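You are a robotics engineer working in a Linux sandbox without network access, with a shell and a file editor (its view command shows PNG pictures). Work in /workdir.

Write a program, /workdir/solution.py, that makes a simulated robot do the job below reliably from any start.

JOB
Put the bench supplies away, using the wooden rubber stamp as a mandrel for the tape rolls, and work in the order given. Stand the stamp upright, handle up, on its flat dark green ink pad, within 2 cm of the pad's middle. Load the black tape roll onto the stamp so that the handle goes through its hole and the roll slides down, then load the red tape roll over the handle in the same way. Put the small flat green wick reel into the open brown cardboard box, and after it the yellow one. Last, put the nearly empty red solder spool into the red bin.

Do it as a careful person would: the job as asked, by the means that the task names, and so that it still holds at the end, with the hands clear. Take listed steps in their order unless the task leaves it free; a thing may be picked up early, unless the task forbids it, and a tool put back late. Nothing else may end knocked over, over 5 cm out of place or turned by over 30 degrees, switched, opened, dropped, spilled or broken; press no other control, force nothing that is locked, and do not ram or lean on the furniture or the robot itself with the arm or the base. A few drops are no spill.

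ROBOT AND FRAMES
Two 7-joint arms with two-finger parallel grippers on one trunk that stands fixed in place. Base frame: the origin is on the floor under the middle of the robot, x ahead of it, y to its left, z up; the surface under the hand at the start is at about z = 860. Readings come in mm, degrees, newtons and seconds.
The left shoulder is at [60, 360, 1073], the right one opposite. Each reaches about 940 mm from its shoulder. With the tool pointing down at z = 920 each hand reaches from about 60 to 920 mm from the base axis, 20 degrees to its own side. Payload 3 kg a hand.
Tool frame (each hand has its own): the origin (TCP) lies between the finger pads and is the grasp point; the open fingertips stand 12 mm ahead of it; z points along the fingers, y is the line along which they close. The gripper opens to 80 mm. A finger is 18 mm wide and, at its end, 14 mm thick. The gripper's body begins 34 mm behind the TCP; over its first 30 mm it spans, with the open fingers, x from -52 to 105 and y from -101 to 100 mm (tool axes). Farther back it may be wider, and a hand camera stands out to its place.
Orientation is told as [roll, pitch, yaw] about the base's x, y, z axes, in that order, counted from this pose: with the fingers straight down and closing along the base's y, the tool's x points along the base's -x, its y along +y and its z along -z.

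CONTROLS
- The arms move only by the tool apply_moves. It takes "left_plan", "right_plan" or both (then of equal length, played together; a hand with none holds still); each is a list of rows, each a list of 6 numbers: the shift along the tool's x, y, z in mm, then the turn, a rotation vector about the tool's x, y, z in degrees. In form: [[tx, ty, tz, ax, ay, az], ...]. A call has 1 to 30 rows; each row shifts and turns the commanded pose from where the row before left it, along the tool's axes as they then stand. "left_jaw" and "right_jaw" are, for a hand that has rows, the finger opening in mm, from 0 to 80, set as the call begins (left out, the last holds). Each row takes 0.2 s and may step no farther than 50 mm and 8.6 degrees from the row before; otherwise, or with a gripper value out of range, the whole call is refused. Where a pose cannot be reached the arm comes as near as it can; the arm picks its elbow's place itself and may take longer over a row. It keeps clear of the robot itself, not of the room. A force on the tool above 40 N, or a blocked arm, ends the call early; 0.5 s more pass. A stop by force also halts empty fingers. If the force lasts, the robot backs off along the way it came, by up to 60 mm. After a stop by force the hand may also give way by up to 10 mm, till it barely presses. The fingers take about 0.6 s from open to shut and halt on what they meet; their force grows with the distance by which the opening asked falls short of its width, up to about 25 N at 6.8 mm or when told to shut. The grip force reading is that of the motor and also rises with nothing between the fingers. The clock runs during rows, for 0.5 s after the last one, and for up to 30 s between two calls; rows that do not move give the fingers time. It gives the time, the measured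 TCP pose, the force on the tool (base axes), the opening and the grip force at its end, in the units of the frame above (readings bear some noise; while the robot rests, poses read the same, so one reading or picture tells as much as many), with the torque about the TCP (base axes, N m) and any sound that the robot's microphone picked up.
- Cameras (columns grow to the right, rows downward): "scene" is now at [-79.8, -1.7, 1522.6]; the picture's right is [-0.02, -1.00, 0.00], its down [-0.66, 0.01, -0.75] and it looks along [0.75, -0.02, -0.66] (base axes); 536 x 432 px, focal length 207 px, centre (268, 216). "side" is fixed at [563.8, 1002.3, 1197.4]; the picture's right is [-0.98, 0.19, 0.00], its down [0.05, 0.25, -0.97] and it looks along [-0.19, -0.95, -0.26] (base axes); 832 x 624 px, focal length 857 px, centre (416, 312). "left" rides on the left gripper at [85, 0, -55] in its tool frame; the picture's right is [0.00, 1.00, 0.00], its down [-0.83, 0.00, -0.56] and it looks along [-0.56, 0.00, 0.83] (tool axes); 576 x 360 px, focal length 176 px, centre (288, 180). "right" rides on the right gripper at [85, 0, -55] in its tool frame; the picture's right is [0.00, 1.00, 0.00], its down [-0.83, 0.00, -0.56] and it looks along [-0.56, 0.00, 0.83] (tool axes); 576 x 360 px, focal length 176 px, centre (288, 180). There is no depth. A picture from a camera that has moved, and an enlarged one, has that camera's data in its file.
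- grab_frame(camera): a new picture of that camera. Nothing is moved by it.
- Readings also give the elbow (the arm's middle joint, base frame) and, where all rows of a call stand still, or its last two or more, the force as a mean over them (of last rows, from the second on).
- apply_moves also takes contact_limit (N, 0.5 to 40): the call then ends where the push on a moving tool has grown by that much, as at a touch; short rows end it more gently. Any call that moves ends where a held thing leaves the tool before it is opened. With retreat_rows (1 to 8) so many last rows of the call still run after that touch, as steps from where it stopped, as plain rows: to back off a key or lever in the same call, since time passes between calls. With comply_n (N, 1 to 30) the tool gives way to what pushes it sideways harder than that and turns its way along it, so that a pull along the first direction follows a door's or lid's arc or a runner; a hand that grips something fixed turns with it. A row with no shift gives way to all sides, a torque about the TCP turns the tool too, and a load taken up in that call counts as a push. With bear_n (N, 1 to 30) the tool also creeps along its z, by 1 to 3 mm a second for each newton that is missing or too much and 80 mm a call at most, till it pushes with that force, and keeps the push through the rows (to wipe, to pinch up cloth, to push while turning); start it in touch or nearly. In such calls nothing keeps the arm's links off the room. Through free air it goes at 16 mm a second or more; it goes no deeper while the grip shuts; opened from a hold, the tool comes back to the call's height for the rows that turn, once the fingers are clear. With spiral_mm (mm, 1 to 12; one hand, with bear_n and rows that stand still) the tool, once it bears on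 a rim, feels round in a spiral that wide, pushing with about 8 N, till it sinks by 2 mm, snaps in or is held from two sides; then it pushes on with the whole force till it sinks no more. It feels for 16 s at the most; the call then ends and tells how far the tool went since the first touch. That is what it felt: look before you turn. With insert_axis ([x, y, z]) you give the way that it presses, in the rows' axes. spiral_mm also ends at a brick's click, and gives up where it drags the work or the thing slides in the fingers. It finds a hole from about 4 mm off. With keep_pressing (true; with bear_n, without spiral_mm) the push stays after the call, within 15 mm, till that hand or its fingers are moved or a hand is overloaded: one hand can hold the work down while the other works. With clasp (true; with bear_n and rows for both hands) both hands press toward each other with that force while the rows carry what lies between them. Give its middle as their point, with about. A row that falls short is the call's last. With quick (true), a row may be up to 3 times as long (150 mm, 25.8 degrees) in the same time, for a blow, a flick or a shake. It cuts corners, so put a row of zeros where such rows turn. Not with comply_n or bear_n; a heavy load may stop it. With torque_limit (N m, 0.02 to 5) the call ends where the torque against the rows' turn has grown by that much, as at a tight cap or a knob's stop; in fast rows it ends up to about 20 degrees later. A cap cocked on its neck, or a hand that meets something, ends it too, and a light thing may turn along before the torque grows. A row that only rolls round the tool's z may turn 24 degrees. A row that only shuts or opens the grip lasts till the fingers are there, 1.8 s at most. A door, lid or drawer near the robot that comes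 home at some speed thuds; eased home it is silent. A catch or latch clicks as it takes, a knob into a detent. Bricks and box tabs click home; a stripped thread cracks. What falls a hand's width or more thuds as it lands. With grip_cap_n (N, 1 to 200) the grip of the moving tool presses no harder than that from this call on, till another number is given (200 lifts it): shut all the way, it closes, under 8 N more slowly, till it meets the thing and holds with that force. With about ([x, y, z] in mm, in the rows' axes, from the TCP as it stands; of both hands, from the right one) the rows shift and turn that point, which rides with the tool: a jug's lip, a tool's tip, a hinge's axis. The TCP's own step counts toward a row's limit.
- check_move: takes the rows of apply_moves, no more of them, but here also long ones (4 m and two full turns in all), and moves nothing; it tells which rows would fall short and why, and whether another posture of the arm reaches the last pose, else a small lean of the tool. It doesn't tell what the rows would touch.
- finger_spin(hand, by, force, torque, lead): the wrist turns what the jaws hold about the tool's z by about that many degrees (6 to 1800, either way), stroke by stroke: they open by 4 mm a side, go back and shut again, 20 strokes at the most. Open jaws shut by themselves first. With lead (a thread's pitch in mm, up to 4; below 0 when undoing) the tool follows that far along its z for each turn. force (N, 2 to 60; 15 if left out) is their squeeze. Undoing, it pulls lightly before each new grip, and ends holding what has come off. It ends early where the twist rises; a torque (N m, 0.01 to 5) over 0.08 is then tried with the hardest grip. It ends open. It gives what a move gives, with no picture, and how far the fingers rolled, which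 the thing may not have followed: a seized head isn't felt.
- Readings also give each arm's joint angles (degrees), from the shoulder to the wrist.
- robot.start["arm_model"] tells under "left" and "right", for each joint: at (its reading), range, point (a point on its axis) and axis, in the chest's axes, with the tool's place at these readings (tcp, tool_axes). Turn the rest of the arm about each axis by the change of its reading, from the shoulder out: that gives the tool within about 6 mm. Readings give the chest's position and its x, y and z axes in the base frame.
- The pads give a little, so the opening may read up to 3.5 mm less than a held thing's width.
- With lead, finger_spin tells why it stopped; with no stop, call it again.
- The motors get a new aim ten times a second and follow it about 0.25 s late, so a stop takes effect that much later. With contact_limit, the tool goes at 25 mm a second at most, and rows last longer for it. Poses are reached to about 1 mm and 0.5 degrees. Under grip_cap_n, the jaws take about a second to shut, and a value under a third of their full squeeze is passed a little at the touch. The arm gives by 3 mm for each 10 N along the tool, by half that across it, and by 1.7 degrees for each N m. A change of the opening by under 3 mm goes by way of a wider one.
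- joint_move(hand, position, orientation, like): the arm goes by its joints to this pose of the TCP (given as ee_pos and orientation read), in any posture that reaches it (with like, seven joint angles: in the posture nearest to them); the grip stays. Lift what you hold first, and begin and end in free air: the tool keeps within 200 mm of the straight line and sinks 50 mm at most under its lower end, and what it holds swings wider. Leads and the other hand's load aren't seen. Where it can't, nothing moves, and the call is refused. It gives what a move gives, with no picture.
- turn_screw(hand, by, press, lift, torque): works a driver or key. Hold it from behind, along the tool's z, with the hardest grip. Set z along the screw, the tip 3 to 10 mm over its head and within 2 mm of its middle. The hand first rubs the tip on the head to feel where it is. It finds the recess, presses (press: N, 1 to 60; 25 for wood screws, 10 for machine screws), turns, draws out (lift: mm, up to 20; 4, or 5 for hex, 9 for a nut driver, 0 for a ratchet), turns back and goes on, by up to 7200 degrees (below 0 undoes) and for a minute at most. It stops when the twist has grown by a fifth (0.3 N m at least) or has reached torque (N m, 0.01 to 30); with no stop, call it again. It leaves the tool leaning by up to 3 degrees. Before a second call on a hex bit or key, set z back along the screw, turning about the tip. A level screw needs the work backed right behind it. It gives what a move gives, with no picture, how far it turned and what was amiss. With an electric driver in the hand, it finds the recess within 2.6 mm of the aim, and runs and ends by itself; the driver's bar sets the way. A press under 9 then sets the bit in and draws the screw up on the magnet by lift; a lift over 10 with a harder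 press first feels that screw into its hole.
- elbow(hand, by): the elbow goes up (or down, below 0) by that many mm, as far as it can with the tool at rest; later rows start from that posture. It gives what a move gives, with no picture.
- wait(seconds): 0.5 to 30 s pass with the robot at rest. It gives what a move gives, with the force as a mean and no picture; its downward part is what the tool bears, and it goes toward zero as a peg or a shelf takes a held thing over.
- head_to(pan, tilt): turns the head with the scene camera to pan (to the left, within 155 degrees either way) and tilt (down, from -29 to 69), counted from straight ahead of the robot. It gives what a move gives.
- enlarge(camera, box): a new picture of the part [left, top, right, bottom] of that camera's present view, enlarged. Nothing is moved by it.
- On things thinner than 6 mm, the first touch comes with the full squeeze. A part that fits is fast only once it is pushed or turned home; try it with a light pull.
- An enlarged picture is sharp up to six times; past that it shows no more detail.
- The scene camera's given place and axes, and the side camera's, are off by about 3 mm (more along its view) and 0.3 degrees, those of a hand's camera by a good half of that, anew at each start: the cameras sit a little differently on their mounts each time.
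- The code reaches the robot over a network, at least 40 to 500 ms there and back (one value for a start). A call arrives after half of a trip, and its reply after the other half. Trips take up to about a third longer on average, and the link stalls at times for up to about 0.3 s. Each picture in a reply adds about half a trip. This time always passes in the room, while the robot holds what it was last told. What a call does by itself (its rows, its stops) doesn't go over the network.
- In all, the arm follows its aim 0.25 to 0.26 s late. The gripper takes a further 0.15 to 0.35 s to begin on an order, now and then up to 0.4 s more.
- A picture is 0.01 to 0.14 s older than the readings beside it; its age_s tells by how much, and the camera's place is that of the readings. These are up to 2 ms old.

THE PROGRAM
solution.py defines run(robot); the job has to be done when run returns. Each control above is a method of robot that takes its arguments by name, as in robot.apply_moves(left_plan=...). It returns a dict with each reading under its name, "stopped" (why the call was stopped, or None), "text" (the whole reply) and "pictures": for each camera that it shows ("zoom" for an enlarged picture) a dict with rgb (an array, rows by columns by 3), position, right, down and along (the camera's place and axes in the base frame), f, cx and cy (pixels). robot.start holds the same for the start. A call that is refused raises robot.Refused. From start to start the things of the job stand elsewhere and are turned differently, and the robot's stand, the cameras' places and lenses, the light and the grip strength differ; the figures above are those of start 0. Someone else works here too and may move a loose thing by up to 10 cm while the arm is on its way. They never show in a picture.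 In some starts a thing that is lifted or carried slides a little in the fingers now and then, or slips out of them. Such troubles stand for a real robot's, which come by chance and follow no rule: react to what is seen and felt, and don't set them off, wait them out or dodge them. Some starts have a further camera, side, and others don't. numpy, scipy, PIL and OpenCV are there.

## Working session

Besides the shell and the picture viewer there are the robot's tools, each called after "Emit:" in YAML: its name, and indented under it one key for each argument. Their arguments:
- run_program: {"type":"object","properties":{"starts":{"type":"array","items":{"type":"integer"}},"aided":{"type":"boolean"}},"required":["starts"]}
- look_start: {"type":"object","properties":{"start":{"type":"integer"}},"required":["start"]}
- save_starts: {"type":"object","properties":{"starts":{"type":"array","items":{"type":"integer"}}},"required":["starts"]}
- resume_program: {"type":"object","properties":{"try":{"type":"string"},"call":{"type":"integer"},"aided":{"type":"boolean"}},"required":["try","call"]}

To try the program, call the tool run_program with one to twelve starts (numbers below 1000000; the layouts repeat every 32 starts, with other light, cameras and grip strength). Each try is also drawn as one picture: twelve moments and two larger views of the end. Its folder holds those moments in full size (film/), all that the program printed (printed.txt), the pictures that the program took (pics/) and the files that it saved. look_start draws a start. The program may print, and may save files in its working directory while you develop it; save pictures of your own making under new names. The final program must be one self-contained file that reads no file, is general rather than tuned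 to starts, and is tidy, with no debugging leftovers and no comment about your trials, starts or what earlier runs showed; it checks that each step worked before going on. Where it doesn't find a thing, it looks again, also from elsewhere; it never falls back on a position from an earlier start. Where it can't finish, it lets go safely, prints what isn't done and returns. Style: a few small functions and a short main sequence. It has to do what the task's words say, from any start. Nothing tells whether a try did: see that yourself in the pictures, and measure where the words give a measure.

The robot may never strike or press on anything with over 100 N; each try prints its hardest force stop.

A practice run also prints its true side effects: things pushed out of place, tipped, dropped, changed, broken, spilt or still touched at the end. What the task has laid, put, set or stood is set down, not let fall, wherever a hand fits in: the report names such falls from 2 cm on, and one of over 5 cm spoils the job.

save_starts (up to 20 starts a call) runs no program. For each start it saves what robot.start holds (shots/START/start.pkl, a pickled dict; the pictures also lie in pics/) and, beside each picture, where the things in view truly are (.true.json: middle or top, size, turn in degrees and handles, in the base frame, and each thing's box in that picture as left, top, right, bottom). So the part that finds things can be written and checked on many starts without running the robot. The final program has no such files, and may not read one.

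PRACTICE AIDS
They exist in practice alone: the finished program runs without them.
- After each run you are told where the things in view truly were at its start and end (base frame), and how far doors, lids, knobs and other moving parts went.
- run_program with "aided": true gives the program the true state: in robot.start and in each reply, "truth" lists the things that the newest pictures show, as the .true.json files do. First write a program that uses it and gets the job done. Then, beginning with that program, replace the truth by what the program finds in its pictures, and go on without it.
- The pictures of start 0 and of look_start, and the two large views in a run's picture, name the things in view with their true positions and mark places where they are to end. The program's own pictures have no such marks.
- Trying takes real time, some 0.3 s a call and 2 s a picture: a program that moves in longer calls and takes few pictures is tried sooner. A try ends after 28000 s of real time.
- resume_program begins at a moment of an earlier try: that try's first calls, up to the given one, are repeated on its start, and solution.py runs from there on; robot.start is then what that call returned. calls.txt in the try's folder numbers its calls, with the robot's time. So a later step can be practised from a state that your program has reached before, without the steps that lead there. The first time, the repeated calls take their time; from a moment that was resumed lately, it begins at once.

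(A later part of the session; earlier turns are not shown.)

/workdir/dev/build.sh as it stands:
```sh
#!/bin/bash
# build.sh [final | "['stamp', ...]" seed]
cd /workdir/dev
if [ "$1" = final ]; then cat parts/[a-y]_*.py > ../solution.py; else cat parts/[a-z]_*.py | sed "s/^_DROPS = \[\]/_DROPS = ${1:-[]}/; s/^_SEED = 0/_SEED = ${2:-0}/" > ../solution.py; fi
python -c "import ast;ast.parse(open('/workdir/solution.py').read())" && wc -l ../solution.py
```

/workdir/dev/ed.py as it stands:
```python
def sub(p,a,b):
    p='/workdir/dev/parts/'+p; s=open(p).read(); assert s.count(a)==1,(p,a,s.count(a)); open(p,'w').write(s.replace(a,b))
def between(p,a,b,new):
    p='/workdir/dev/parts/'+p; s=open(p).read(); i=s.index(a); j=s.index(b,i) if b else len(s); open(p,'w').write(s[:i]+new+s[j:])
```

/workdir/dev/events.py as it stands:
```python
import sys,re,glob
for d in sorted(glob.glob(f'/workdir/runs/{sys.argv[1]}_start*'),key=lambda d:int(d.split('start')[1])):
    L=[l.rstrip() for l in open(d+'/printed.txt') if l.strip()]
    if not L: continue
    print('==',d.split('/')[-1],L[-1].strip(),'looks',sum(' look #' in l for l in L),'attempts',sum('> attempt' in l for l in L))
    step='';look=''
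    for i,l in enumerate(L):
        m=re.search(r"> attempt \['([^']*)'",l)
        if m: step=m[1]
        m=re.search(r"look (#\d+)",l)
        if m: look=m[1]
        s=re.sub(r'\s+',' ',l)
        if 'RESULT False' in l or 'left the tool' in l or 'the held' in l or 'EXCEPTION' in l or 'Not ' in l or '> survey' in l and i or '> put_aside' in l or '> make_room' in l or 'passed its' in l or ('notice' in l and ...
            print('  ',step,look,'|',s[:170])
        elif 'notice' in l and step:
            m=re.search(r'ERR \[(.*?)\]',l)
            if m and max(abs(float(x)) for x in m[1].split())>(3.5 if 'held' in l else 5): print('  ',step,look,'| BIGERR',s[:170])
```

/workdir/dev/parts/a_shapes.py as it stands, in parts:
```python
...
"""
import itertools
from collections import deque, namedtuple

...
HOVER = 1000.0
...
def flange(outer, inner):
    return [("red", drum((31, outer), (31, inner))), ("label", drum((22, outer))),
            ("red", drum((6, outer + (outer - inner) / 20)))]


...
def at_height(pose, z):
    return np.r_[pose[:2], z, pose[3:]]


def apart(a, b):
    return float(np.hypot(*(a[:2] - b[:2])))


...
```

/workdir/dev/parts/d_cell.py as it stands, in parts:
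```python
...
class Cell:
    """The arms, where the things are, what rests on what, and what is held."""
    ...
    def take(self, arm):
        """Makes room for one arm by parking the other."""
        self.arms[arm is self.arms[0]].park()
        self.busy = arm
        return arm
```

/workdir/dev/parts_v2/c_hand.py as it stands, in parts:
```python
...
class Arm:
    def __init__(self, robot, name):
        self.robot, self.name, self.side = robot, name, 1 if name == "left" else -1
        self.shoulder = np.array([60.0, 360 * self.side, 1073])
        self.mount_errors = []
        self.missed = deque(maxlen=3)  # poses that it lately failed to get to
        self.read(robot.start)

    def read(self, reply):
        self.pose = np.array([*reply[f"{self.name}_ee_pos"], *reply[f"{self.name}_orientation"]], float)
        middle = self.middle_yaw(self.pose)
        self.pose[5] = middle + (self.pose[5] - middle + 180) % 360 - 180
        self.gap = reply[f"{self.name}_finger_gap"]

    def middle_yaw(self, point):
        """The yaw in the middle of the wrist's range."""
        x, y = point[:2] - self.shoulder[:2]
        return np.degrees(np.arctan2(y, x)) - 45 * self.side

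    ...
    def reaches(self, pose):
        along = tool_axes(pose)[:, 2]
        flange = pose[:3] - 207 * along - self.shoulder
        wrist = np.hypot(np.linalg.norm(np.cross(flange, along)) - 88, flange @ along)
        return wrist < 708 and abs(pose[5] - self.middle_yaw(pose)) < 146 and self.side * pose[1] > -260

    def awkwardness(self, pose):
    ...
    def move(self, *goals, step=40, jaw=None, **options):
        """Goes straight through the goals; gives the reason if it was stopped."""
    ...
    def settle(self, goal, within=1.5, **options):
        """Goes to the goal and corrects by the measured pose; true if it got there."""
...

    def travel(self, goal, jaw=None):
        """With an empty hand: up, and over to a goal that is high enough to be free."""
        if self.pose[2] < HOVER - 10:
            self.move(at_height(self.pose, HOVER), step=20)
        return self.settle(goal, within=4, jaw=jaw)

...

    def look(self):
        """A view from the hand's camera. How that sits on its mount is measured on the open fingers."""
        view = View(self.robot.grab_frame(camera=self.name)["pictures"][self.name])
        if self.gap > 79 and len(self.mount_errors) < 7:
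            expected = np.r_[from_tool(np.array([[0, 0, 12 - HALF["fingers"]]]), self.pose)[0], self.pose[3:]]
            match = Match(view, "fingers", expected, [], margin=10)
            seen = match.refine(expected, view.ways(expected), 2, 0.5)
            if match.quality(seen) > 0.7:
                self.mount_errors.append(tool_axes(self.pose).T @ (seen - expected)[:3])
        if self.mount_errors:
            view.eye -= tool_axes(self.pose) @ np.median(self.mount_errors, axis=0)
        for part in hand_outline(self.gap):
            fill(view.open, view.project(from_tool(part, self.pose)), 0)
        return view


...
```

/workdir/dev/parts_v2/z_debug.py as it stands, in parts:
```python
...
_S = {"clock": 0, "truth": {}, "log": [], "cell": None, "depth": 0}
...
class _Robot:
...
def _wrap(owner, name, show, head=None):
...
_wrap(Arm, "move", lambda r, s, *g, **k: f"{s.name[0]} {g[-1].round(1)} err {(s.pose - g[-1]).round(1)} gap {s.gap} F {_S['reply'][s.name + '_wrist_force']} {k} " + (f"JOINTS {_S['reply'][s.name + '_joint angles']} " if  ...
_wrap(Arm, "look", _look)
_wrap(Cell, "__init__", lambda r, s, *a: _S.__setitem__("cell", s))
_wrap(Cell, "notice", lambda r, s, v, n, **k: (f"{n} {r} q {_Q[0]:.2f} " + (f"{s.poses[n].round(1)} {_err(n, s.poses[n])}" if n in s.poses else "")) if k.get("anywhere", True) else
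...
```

```bash
cd /workdir/dev; cat > ev.sh <<'E'
#!/bin/bash
python events.py $1 | grep -v 'deliver RESULT\|> put_aside\|lose NOTE\|> survey' | cut -c1-150 | awk '/^==/{delete c} {k=$0; gsub(/[0-9.#-]+/,"",k); if (c[k]++<2) print}'
E
chmod +x ev.sh; ./ev.sh 019
```

```text
== 019_start39 375.7  END cpu 83 looks 64 attempts 12
   stamp #4 |  38.7 NOTE forced drop of stamp at [588. 139. 950. -0. -0. -19.]
   green reel #32 |  196.2 NOTE forced drop of green reel at [ 680. -137. 951. -0. -0. 37.]
   green reel #36 |  217.2 notice green reel False q 0.00 [ 678.1 -135.8 864.5 0. 0. -99.9] ERR [0.1 0.2 0.5] tilt 0/0
   yellow reel #42 |  256.9 NOTE forced drop of yellow reel at [ 604. -177. 951. -0. 0. 95.]
   yellow reel #43 |  262.7 notice yellow reel False q 0.51 [ 603.6 -177.2 864.5 0. -0. 3. ] ERR [-35.4 4.8 -12.5] tilt 0/180
   yellow reel #44 | BIGERR  266.8 notice yellow reel True q 0.87 [ 629.6 -193.9 896.8 103.9 -39.7 128. ] ERR [ -9.4 -11.9 19.8] tilt 79/180
   yellow reel #45 | BIGERR  271.9 notice yellow reel True q 0.91 [ 634.2 -188.4 883.1 88. 0. 140.3] ERR [-4.8 -6.4 6.1] tilt 88/180
   yellow reel #46 | BIGERR  271.9 notice yellow reel True q 0.90 [ 634.3 -188.4 883.1 88. 0. 141. ] ERR [-4.7 -6.4 6.1] tilt 88/180
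   yellow reel #46 |  271.9 pick RESULT False ['yellow reel']
   spool #49 |  294.6 NOTE forced drop of spool at [ 540. -422. 950. 0. -0. 122.]
   spool #50 |  301.4 notice spool False q 0.00 [ 539.1 -421.5 881.2 0. 0. 70.6] ERR [ 50.1 -41.5 -7.9] tilt 0/90
   spool #51 |  303.3 notice spool False q 0.00 [ 539.1 -421.5 881.2 0. 0. 70.6] ERR [ 50.1 -41.5 -7.9] tilt 0/90
== 019_start42 459.8  END cpu 93 looks 55 attempts 22
   stamp #4 |  39.1 NOTE forced drop of stamp at [681. 85. 951. -0. -0. -1.]
   black tape #17 |  97.1 move l [660.1 407.7 962.5 0. -0.1 31.8] err [ 0.2 -0.2 -4.5 0.2 0.3 0.1] gap 0.0 F [0.4, 0.2, 0.0] {'step': 15} STOP stopped
   green reel #34 |  187.2 NOTE forced drop of green reel at [667. -51. 950. 0. -0. -73.]
   yellow reel #49 |  292.7 NOTE forced drop of yellow reel at [697. -50. 949. 0. -0. 64.]
   yellow reel #53 | BIGERR  315.2 notice (aside) box ERR [-1.2 -6.4 0. ] tilt 0/0
   yellow reel #53 |  328.4 set_down RESULT False []
   yellow reel #54 |  361.3 pick RESULT False ['yellow reel']
   yellow reel #54 |  370.2 pick RESULT False ['yellow reel']
   yellow reel #54 |  412.0 move r [ 718. 13. 1000. 0. 0. -1.5] err [ -96.9 -165.7 59. 0.1 0.4 0.6] gap 80.1 F [-0.6, -1.6, 0.0] {'jaw': 80} STOP stop
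   yellow reel #54 |  422.0 move r [ 718. 13. 1000. 0. 0. 50.5] err [ -66.5 -140.3 47.5 5. -2. -37.4] gap 80.1 F [0.3, -1.8, -2.6] {'jaw': 80} JOINTS 
   yellow reel #54 |  430.1 move r [ 718. 13. 1000. 0. 0. 78.5] err [-31.1 -88.9 33.3 6.5 -2.5 -34.6] gap 80.1 F [-0.1, -0.3, 1.2] {'jaw': 80} JOINTS 
   yellow reel #54 | Not done: yellow reel to box
   yellow reel #54 | Not done: spool to bin
```

```bash
cd /workdir/dev; grep -v '^$' ../runs/019_start42/printed.txt | grep -v plan_grasp| cut -c1-260 | grep -A42 'look #53 ' | sed 's/  */ /g'
```

```text
 315.2 look #53 left mount [-3.2 -0.7 0.5] n=7 call 193
 315.2 notice (aside) box ERR [-1.2 -6.4 0. ] tilt 0/0
 315.2 notice yellow reel True q 0.85 [698.3 -42.5 883.1 88. 0. 178. ] ERR [ 0.3 -1.5 0.1] tilt 88/90
 318.0 move l [698.3 -34.6 886.7 0. -29.7 -92.8] err [ 0.3 0.2 0.2 0.1 -0.1 0.1] gap 43.9 F [-0.5, -0.1, 0.5] {'jaw': 0, 'grip_cap_n': 200} 
 318.0 pick RESULT True ['yellow reel']
 318.0 > deliver ['yellow reel']
 318.0 deliver RESULT False ['yellow reel']
 318.0 > put_aside []
 319.8 move l [698.6 -34.4 938.9 0.1 -29.8 -92.7] err [-0.8 1.3 -0.5 -0.1 0.1 -0. ] gap 43.9 F [0.5, -0.2, -1.0] {'step': 15} 
 322.8 move l [ 697. 12.4 938.9 0. 50.9 -117.4] err [ 1.1 -0.7 1.2 -0.1 -0. -0.3] gap 43.9 F [-0.1, 0.5, -0.6] {'step': 30} 
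 322.8 > set_down []
 323.7 move l [ 697. 12.4 940.1 0. 50.9 -117.7] err [-0.8 -1. -0.9 -0.2 -0.1 0. ] gap 43.9 F [-0.2, -0.5, -0.8] {} 
 324.6 move l [ 697. 12.4 940.1 0. 50.9 -117.7] err [0.3 0.2 0. 0.5 0.1 0.6] gap 43.9 F [0.6, 0.5, -0.4] {} 
 327.1 move l [ 697. 12.4 883.8 0. 50.9 -117.7] err [ 0. -0.1 27.8 0.1 -0.2 -0.1] gap 43.9 F [-0.3, 0.0, -0.1] {'step': 4, 'contact_limit': 3} STOP stopped in row 9 (left hand): the force on the tool changed by as much as was as
 328.4 move l [ 697. 12.3 940.1 0.1 50.7 -117.8] err [-1. 1. 0.6 0. 0.1 0.1] gap 43.9 F [0.4, 0.4, 0.1] {'step': 10} 
 328.4 set_down RESULT False []
 332.3 move l [ 716.2 15.8 927.3 0. 50.9 -216.7] err [ 0.1 -0.6 -0.2 -0.3 -0.2 -0.4] gap 43.9 F [-0.1, -0.9, 0.4] {'step': 30} 
 332.3 > set_down []
 333.2 move l [ 716.2 15.9 927.1 0. 50.9 -217.1] err [ 1.4 -0.5 0.4 0.4 0.2 0.2] gap 43.9 F [0.0, 0.7, 0.5] {} 
 334.1 move l [ 716.2 15.9 927.1 0. 50.9 -217.1] err [-0. 1.3 -0.3 -0.3 -0.2 0.2] gap 43.9 F [1.4, 0.7, -0.3] {} 
 334.9 move l [ 716.2 15.9 927.1 0. 50.9 -217.1] err [-0.2 -0.2 -0.1 0.4 0.2 0.2] gap 43.9 F [-0.2, 0.3, -0.6] {} 
 337.8 move l [ 716.2 15.9 883.8 0. 50.9 -217.1] err [ 0.5 -0.7 -0.2 -0.3 -0.2 -0.4] gap 43.9 F [-0.3, -0.1, -0.3] {'step': 4, 'contact_limit': 3} 
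 340.5 move l [ 716.2 15.9 864.8 0. 50.9 -217.1] err [ 0.1 -0.4 10.6 -0.3 -0.2 -0.3] gap 43.9 F [0.3, 0.1, 0.0] {'step': 1, 'contact_limit': 2} STOP stopped in row 10 (left hand): the force on the tool changed by as much as was a
 341.9 move l [ 716.3 15.5 875.4 -0.3 50.7 -217.4] err [0. 0. 0. 0. 0. 0.] gap 53.2 F [-0.3, -1.2, 0.5] {'jaw': 53} 
 341.9 set_down RESULT True []
 341.9 lose NOTE yellow reel
 341.9 put_aside RESULT None []
 341.9 attempt RESULT None ['yellow reel']
 341.9 > survey ['yellow reel']
 344.0 move l [ 716.3 15.5 1000. -0.3 50.7 -217.4] err [ 0. 0.9 1. 0.1 0. -0. ] gap 53.2 F [-0.2, 0.1, 0.7] {'step': 20} 
 345.7 move l [ 720. 14.2 1030. 0. 0. 0. ] err [ -4.2 2.2 -24.7 0.3 44.6 -188.8] gap 80.2 F [0.0, 0.4, 0.5] {'jaw': 80} JOINTS [52.7, 48.9, -37.4, 63.1, -164.4, -32.8, 17.7] 
 346.6 move l [ 720. 14.2 1030. 0. 0. 0. ] err [ -4.5 3. -23.7 0.1 44.6 -188.9] gap 80.2 F [0.0, 0.0, -0.9] {'jaw': 80} JOINTS [52.8, 48.7, -37.5, 63.3, -164.5, -32.8, 17.6] 
 347.6 move l [ 720. 14.2 1030. 0. 0. 0. ] err [ -5.8 3.1 -22.9 0.8 44.7 -187.9] gap 80.2 F [0.1, 0.8, -0.7] {'jaw': 80} JOINTS [53.2, 48.3, -37.8, 64.0, -164.4, -32.5, 18.2] 
 348.5 move l [ 720. 14.2 1030. 0. 0. 0. ] err [ -6.4 3.3 -21.7 0.8 44.7 -187.5] gap 80.2 F [0.9, -0.7, 0.0] {'jaw': 80} JOINTS [53.6, 48.5, -38.4, 63.9, -164.4, -32.8, 18.9] 
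 348.5 look #54 left mount [-3.2 -0.7 0.5] n=7 call 213
 348.5 search yellow reel q 0.84
 348.5 notice yellow reel True q 0.84 [718. 13. 864.5 0. 0. 123.4] ERR [-1. -1. 0.5] tilt 0/0
 348.5 survey RESULT True
 348.5 > attempt ['yellow reel']
 352.6 move l [ 430. 480. 1170. 0. 0. 0.] err [ 282.3 -461.6 -160.6 0.8 44.7 -187. ] gap 80.2 F [-0.1, 0.4, -0.4] {'jaw': 80} JOINTS [54.1, 48.4, -39.0, 64.2, -164.5, -32.9, 19.6] 
 353.4 move l [ 430. 480. 1170. 0. 0. 0.] err [ 281.4 -459.7 -160.7 0.9 44.7 -186.4] gap 80.2 F [0.3, 0.3, 0.1] {'jaw': 80} JOINTS [54.6, 48.2, -39.5, 64.8, -164.6, -32.8, 20.1] 
 354.3 move l [ 430. 480. 1170. 0. 0. 0.] err [ 280.6 -458.1 -160.8 0.9 44.7 -186. ] gap 80.2 F [-0.6, 0.4, -0.6] {'jaw': 80} JOINTS [55.0, 48.2, -40.0, 65.2, -164.6, -32.8, 20.6] 
 355.2 move l [ 430. 480. 1170. 0. 0. 0.] err [ 279.9 -457. -160.2 0.9 44.7 -185.5] gap 80.2 F [-0.6, 0.1, 0.9] {'jaw': 80} JOINTS [55.4, 48.1, -40.4, 65.5, -164.6, -32.8, 21.1] 
```

View /workdir/runs/019_start42/film.png

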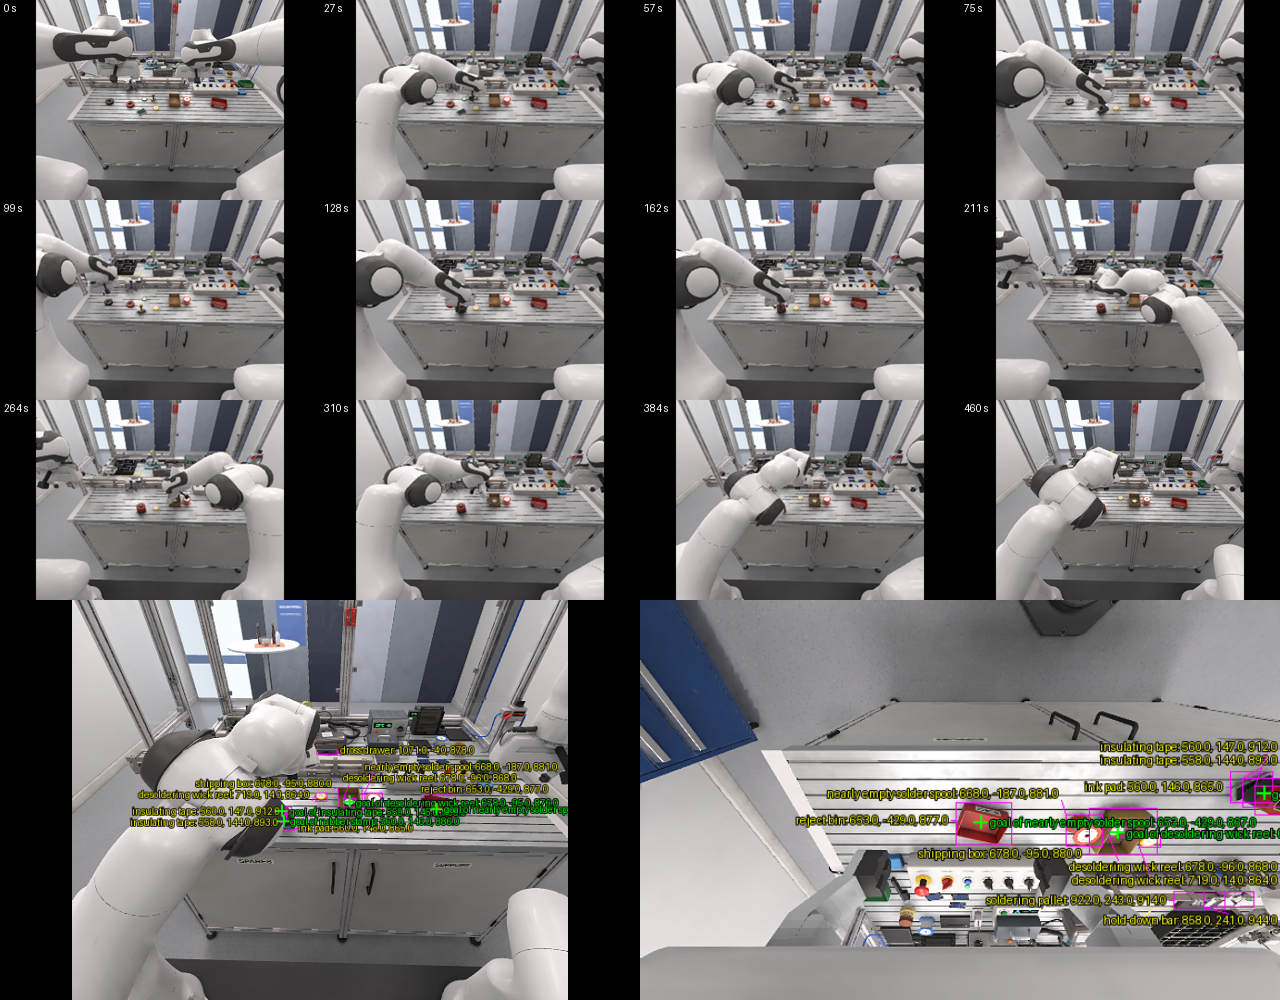

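```bash
cd /workdir/dev; python - <<'E'
from ed import *
sub('c_hand.py','''        self.mount_errors = []
''','''        self.rest = np.array([430.0, 480 * self.side, 1170, 0, 0, 0])
        self.mount_errors = []
''')
sub('c_hand.py','''        return wrist < 708 and abs(pose[5] - self.middle_yaw(pose)) < 146 and self.side * pose[1] > -260
''','''        outward = flange[:2] @ along[:2] / np.linalg.norm(flange[:2])
        turn = abs(pose[5] - self.middle_yaw(pose))
        return wrist < 708 and outward < 0.6 and turn < 146 and self.side * pose[1] > -260
''')
between('c_hand.py','    def travel(self, goal, jaw=None):','    def look(self):','''    def unwind(self):
        """Goes to rest by the joints, into the posture in which it began."""
        self.move(at_height(self.pose, self.rest[2]), step=20)
        with contextlib.suppress(self.robot.Refused):
            self.read(self.robot.joint_move(hand=self.name, position=self.rest[:3].tolist(), orientation=[0, 0, 0],
                                            like=self.robot.start[f"{self.name}_joint angles"]))

    def travel(self, goal, jaw=None):
        """With an empty hand: up, and over to a goal that is high enough to be free; true if it got there."""
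        if self.pose[2] < HOVER - 10:
            self.move(at_height(self.pose, HOVER), step=20)
        if self.settle(goal, within=4, jaw=jaw):
            return True
        self.unwind()
        return False

    def park(self):
        """True once the arm is out of the way."""
        if np.linalg.norm(self.pose - self.rest) > 20:
            self.travel(self.rest, jaw=80)
        return apart(self.pose, self.rest) < 50

''')
sub('a_shapes.py','import itertools\n','import contextlib\nimport itertools\n')
sub('d_cell.py','''        """Makes room for one arm by parking the other."""
        self.arms[arm is self.arms[0]].park()
        self.busy = arm
        return arm
''','''        """The arm to work with: the wanted one, once the other is parked."""
        other = self.arms[arm is self.arms[0]]
        self.busy = arm if other.park() else other
        return self.busy
''')
sub('z_debug.py','_wrap(Arm, "look", _look)','_wrap(Arm, "look", _look)\n_wrap(Arm, "unwind", lambda r, s: f"NOTE {s.name} {s.pose.round(0)} {_S[\'reply\'][s.name + \'_joint angles\']} {_S[\'reply\'][\'stopped\']}")')
E
./build.sh
cat > exp.py <<'E'


def run(robot):
    _S["rng"] = None
    r = _Robot(robot); cell = Cell(r); arm = cell.arms[0]; cell.arms[1].park()
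    arm.settle(np.array([716, 15.9, 1040, 0, 0, -100.]), within=4)
    arm.settle(np.array([716, 15.9, 1000, 0, 50.9, -117.]), within=4)
    arm.settle(np.array([716, 15.9, 980, 0, 50.9, -217.]), within=4)
    print(arm.travel(np.array([720, 14, 1030, 0, 0, 0.]), jaw=80))
    print(arm.travel(np.array([720, 14, 1030, 0, 0, 0.]), jaw=80))
    arm.unwind()
    print(cell.take(cell.arms[1]).name)
E
cat exp.py >> ../solution.py
```

```text
1088 ../solution.py
```

Emit:
run_program:
  starts: [42]
  aided: true

```text
start 42: the program ran to its end; ended at 33 s after 14 calls; force stops 0; side effects: none; picture: runs/020_start42/film.png
truly, at the start (base frame, mm): rubber stamp middle [694.0, 69.0, 890.0], turned -44.0 degrees; ink pad middle [560.0, 146.0, 865.0], turned 129.0 degrees; insulating tape middle [660.0, 407.0, 869.0], turned 139.0 degrees; insulating tape middle [633.0, 241.0, 869.0], turned -10.0 degrees; desoldering wick reel middle [702.0, 142.0, 864.0], turned 30.0 degrees; shipping box middle [678.0, -95.0, 880.0], turned 179.0 degrees; desoldering wick reel middle [601.0, 46.0, 864.0], turned 16.0 degrees; nearly empty solder spool middle [668.0, -187.0, 881.0], turned -96.0 degrees; reject bin middle [653.0, -429.0, 877.0], turned -107.0 degrees; belt switch middle [825.0, -295.0, 924.0], turned to 50.0 degrees (shut 0.0, open 100.0); stopper switch middle [825.0, -350.0, 924.0], turned to 0.0 degrees (shut 0.0, open 90.0); clamp switch middle [825.0, -405.0, 924.0], turned to 0.0 degrees (shut 0.0, open 90.0); reset button middle [825.0, -460.0, 917.0], slid to -0.0 (shut 0.0, open 4.0); hold-down bar middle [858.0, 241.0, 944.0], slid to -0.1 (shut 0.0, open 14.0)
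truly, at the end (base frame, mm): rubber stamp middle [694.0, 69.0, 890.0], turned -44.0 degrees; ink pad middle [560.0, 146.0, 865.0], turned 129.0 degrees; insulating tape middle [660.0, 407.0, 869.0], turned 139.0 degrees; insulating tape middle [633.0, 241.0, 869.0], turned -10.0 degrees; desoldering wick reel middle [702.0, 142.0, 864.0], turned 30.0 degrees; shipping box middle [678.0, -95.0, 880.0], turned 179.0 degrees; desoldering wick reel middle [601.0, 46.0, 864.0], turned 16.0 degrees; nearly empty solder spool middle [668.0, -187.0, 881.0], turned -96.0 degrees; reject bin middle [653.0, -429.0, 877.0], turned -107.0 degrees
truly, parts that move: belt switch turns from 0 (shut) to 100 (open) degrees: 50 at the start, 50 to 50 on the way, 50 at the end; stopper switch turns from 0 (shut) to 90 (open) degrees: 0 at the start, 0 to 0 on the way, 0 at the end; clamp switch turns from 0 (shut) to 90 (open) degrees: 0 at the start, 0 to 0 on the way, 0 at the end; reset button slides from 0 (shut) to 4 (open) mm: -0 at the start, -0 to -0 on the way, -0 at the end; hold-down bar slides from 0 (shut) to 14 (open) mm: -0.1 at the start, -0.1 to -0.1 on the way, -0.1 at the end; dross drawer slides from 0 (shut) to 42 (open) mm: 0 at the start, 0 to 0 on the way, 0 at the end
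   2.5  move r [ 430. -480. 1170.    0.    0.    0.] err [-1.8 -0.1  0.2  0.2 -0.1  0. ] gap 80.0 F [0.4, 0.0, 0.9] {'jaw': 80} 
   6.0  move l [ 716.    15.9 1040.     0.     0.  -100. ] err [-1.3  0.4  0.1 -0.2  0.1 -0.2] gap 80.3 F [-0.3, -0.4, 0.7] {} 
   8.2  move l [ 716.    15.9 1000.     0.    50.9 -117. ] err [ 2.  -0.9  0.6  0.2 -0.1  0.3] gap 80.3 F [-1.0, 0.8, 0.5] {} 
  11.8  move l [ 716.    15.9  980.     0.    50.9 -217. ] err [-1.   0.6 -1.1 -0.2  0.2 -0.2] gap 80.3 F [0.4, -0.1, 0.0] {} 
  12.9  move l [ 715.    16.5 1000.    -0.2   51.1 -217.2] err [0.1 0.5 0.9 0.2 0.  0.2] gap 80.3 F [1.0, 0.2, -0.4] {'step': 20} 
  14.6  move l [ 720.   14. 1030.    0.    0.    0.] err [  -3.6    1.6  -25.7    0.2   44.7 -189.2] gap 80.3 F [0.8, 0.3, 0.5] {'jaw': 80} JOINTS [53.0, 49.1, -38.3, 63.2, -162.8, -32.7, 16.4] 
  15.5  move l [ 720.   14. 1030.    0.    0.    0.] err [  -4.9    1.6  -24.5    0.    44.7 -188.8] gap 80.3 F [-0.3, 1.1, 1.0] {'jaw': 80} JOINTS [53.6, 49.3, -39.1, 63.1, -162.9, -33.0, 17.2] 
  16.4  move l [ 720.   14. 1030.    0.    0.    0.] err [  -6.     2.7  -23.5    0.    44.7 -188.8] gap 80.3 F [0.1, -0.5, -0.3] {'jaw': 80} JOINTS [53.8, 48.9, -39.1, 63.7, -162.9, -32.8, 17.1] 
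  17.3  move l [ 720.   14. 1030.    0.    0.    0.] err [  -6.7    2.6  -22.     0.    44.7 -188.3] gap 80.3 F [-0.2, 0.0, 0.2] {'jaw': 80} JOINTS [54.2, 49.0, -39.7, 63.6, -163.0, -33.2, 17.8] 
  18.2  move l [ 713.3   16.6 1170.     0.    44.7 -188.3] err [   0.     0.2 -159.9    0.     0.    -0. ] gap 80.3 F [-0.2, -0.2, 0.3] {'step': 20} 
  23.0  unwind NOTE left [ 430.  479. 1170.    0.    0.    0.] [-2.1, -31.9, -12.8, 134.4, -6.9, 77.0, -11.3] None
False
  26.6  move l [ 720.   14. 1030.    0.    0.    0.] err [-1.9  0.3 -0.4  0.2  0.2  0.1] gap 80.3 F [0.4, 1.1, -0.7] {'jaw': 80} 
True
  29.4  move l [ 718.1   14.3 1170.     0.2    0.2    0.1] err [-1.3  1.8 -0.4 -0.4 -0.5 -0.1] gap 80.3 F [-0.4, -0.3, -0.4] {'step': 20} 
  33.2  unwind NOTE left [ 430.  480. 1170.    0.   -0.    0.] [-2.3, -31.8, -12.7, 134.4, -6.9, 76.8, -11.6] None
right
```

```bash
cd /workdir/dev; cut -c1-230 ../runs/020_start42/printed.txt | sed 's/  */ /g'
```

```text
 2.5 move r [ 430. -480. 1170. 0. 0. 0.] err [-1.8 -0.1 0.2 0.2 -0.1 0. ] gap 80.0 F [0.4, 0.0, 0.9] {'jaw': 80} 
 6.0 move l [ 716. 15.9 1040. 0. 0. -100. ] err [-1.3 0.4 0.1 -0.2 0.1 -0.2] gap 80.3 F [-0.3, -0.4, 0.7] {} 
 8.2 move l [ 716. 15.9 1000. 0. 50.9 -117. ] err [ 2. -0.9 0.6 0.2 -0.1 0.3] gap 80.3 F [-1.0, 0.8, 0.5] {} 
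 11.8 move l [ 716. 15.9 980. 0. 50.9 -217. ] err [-1. 0.6 -1.1 -0.2 0.2 -0.2] gap 80.3 F [0.4, -0.1, 0.0] {} 
 12.9 move l [ 715. 16.5 1000. -0.2 51.1 -217.2] err [0.1 0.5 0.9 0.2 0. 0.2] gap 80.3 F [1.0, 0.2, -0.4] {'step': 20} 
 14.6 move l [ 720. 14. 1030. 0. 0. 0.] err [ -3.6 1.6 -25.7 0.2 44.7 -189.2] gap 80.3 F [0.8, 0.3, 0.5] {'jaw': 80} JOINTS [53.0, 49.1, -38.3, 63.2, -162.8, -32.7, 16.4] 
 15.5 move l [ 720. 14. 1030. 0. 0. 0.] err [ -4.9 1.6 -24.5 0. 44.7 -188.8] gap 80.3 F [-0.3, 1.1, 1.0] {'jaw': 80} JOINTS [53.6, 49.3, -39.1, 63.1, -162.9, -33.0, 17.2] 
 16.4 move l [ 720. 14. 1030. 0. 0. 0.] err [ -6. 2.7 -23.5 0. 44.7 -188.8] gap 80.3 F [0.1, -0.5, -0.3] {'jaw': 80} JOINTS [53.8, 48.9, -39.1, 63.7, -162.9, -32.8, 17.1] 
 17.3 move l [ 720. 14. 1030. 0. 0. 0.] err [ -6.7 2.6 -22. 0. 44.7 -188.3] gap 80.3 F [-0.2, 0.0, 0.2] {'jaw': 80} JOINTS [54.2, 49.0, -39.7, 63.6, -163.0, -33.2, 17.8] 
 18.2 move l [ 713.3 16.6 1170. 0. 44.7 -188.3] err [ 0. 0.2 -159.9 0. 0. -0. ] gap 80.3 F [-0.2, -0.2, 0.3] {'step': 20} 
 23.0 unwind NOTE left [ 430. 479. 1170. 0. 0. 0.] [-2.1, -31.9, -12.8, 134.4, -6.9, 77.0, -11.3] None
False
 26.6 move l [ 720. 14. 1030. 0. 0. 0.] err [-1.9 0.3 -0.4 0.2 0.2 0.1] gap 80.3 F [0.4, 1.1, -0.7] {'jaw': 80} 
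True
 29.4 move l [ 718.1 14.3 1170. 0.2 0.2 0.1] err [-1.3 1.8 -0.4 -0.4 -0.5 -0.1] gap 80.3 F [-0.4, -0.3, -0.4] {'step': 20} 
 33.2 unwind NOTE left [ 430. 480. 1170. 0. -0. 0.] [-2.3, -31.8, -12.7, 134.4, -6.9, 76.8, -11.6] None
right
```

```bash
cd /workdir/dev; ./build.sh
```

```text
1088 ../solution.py
```

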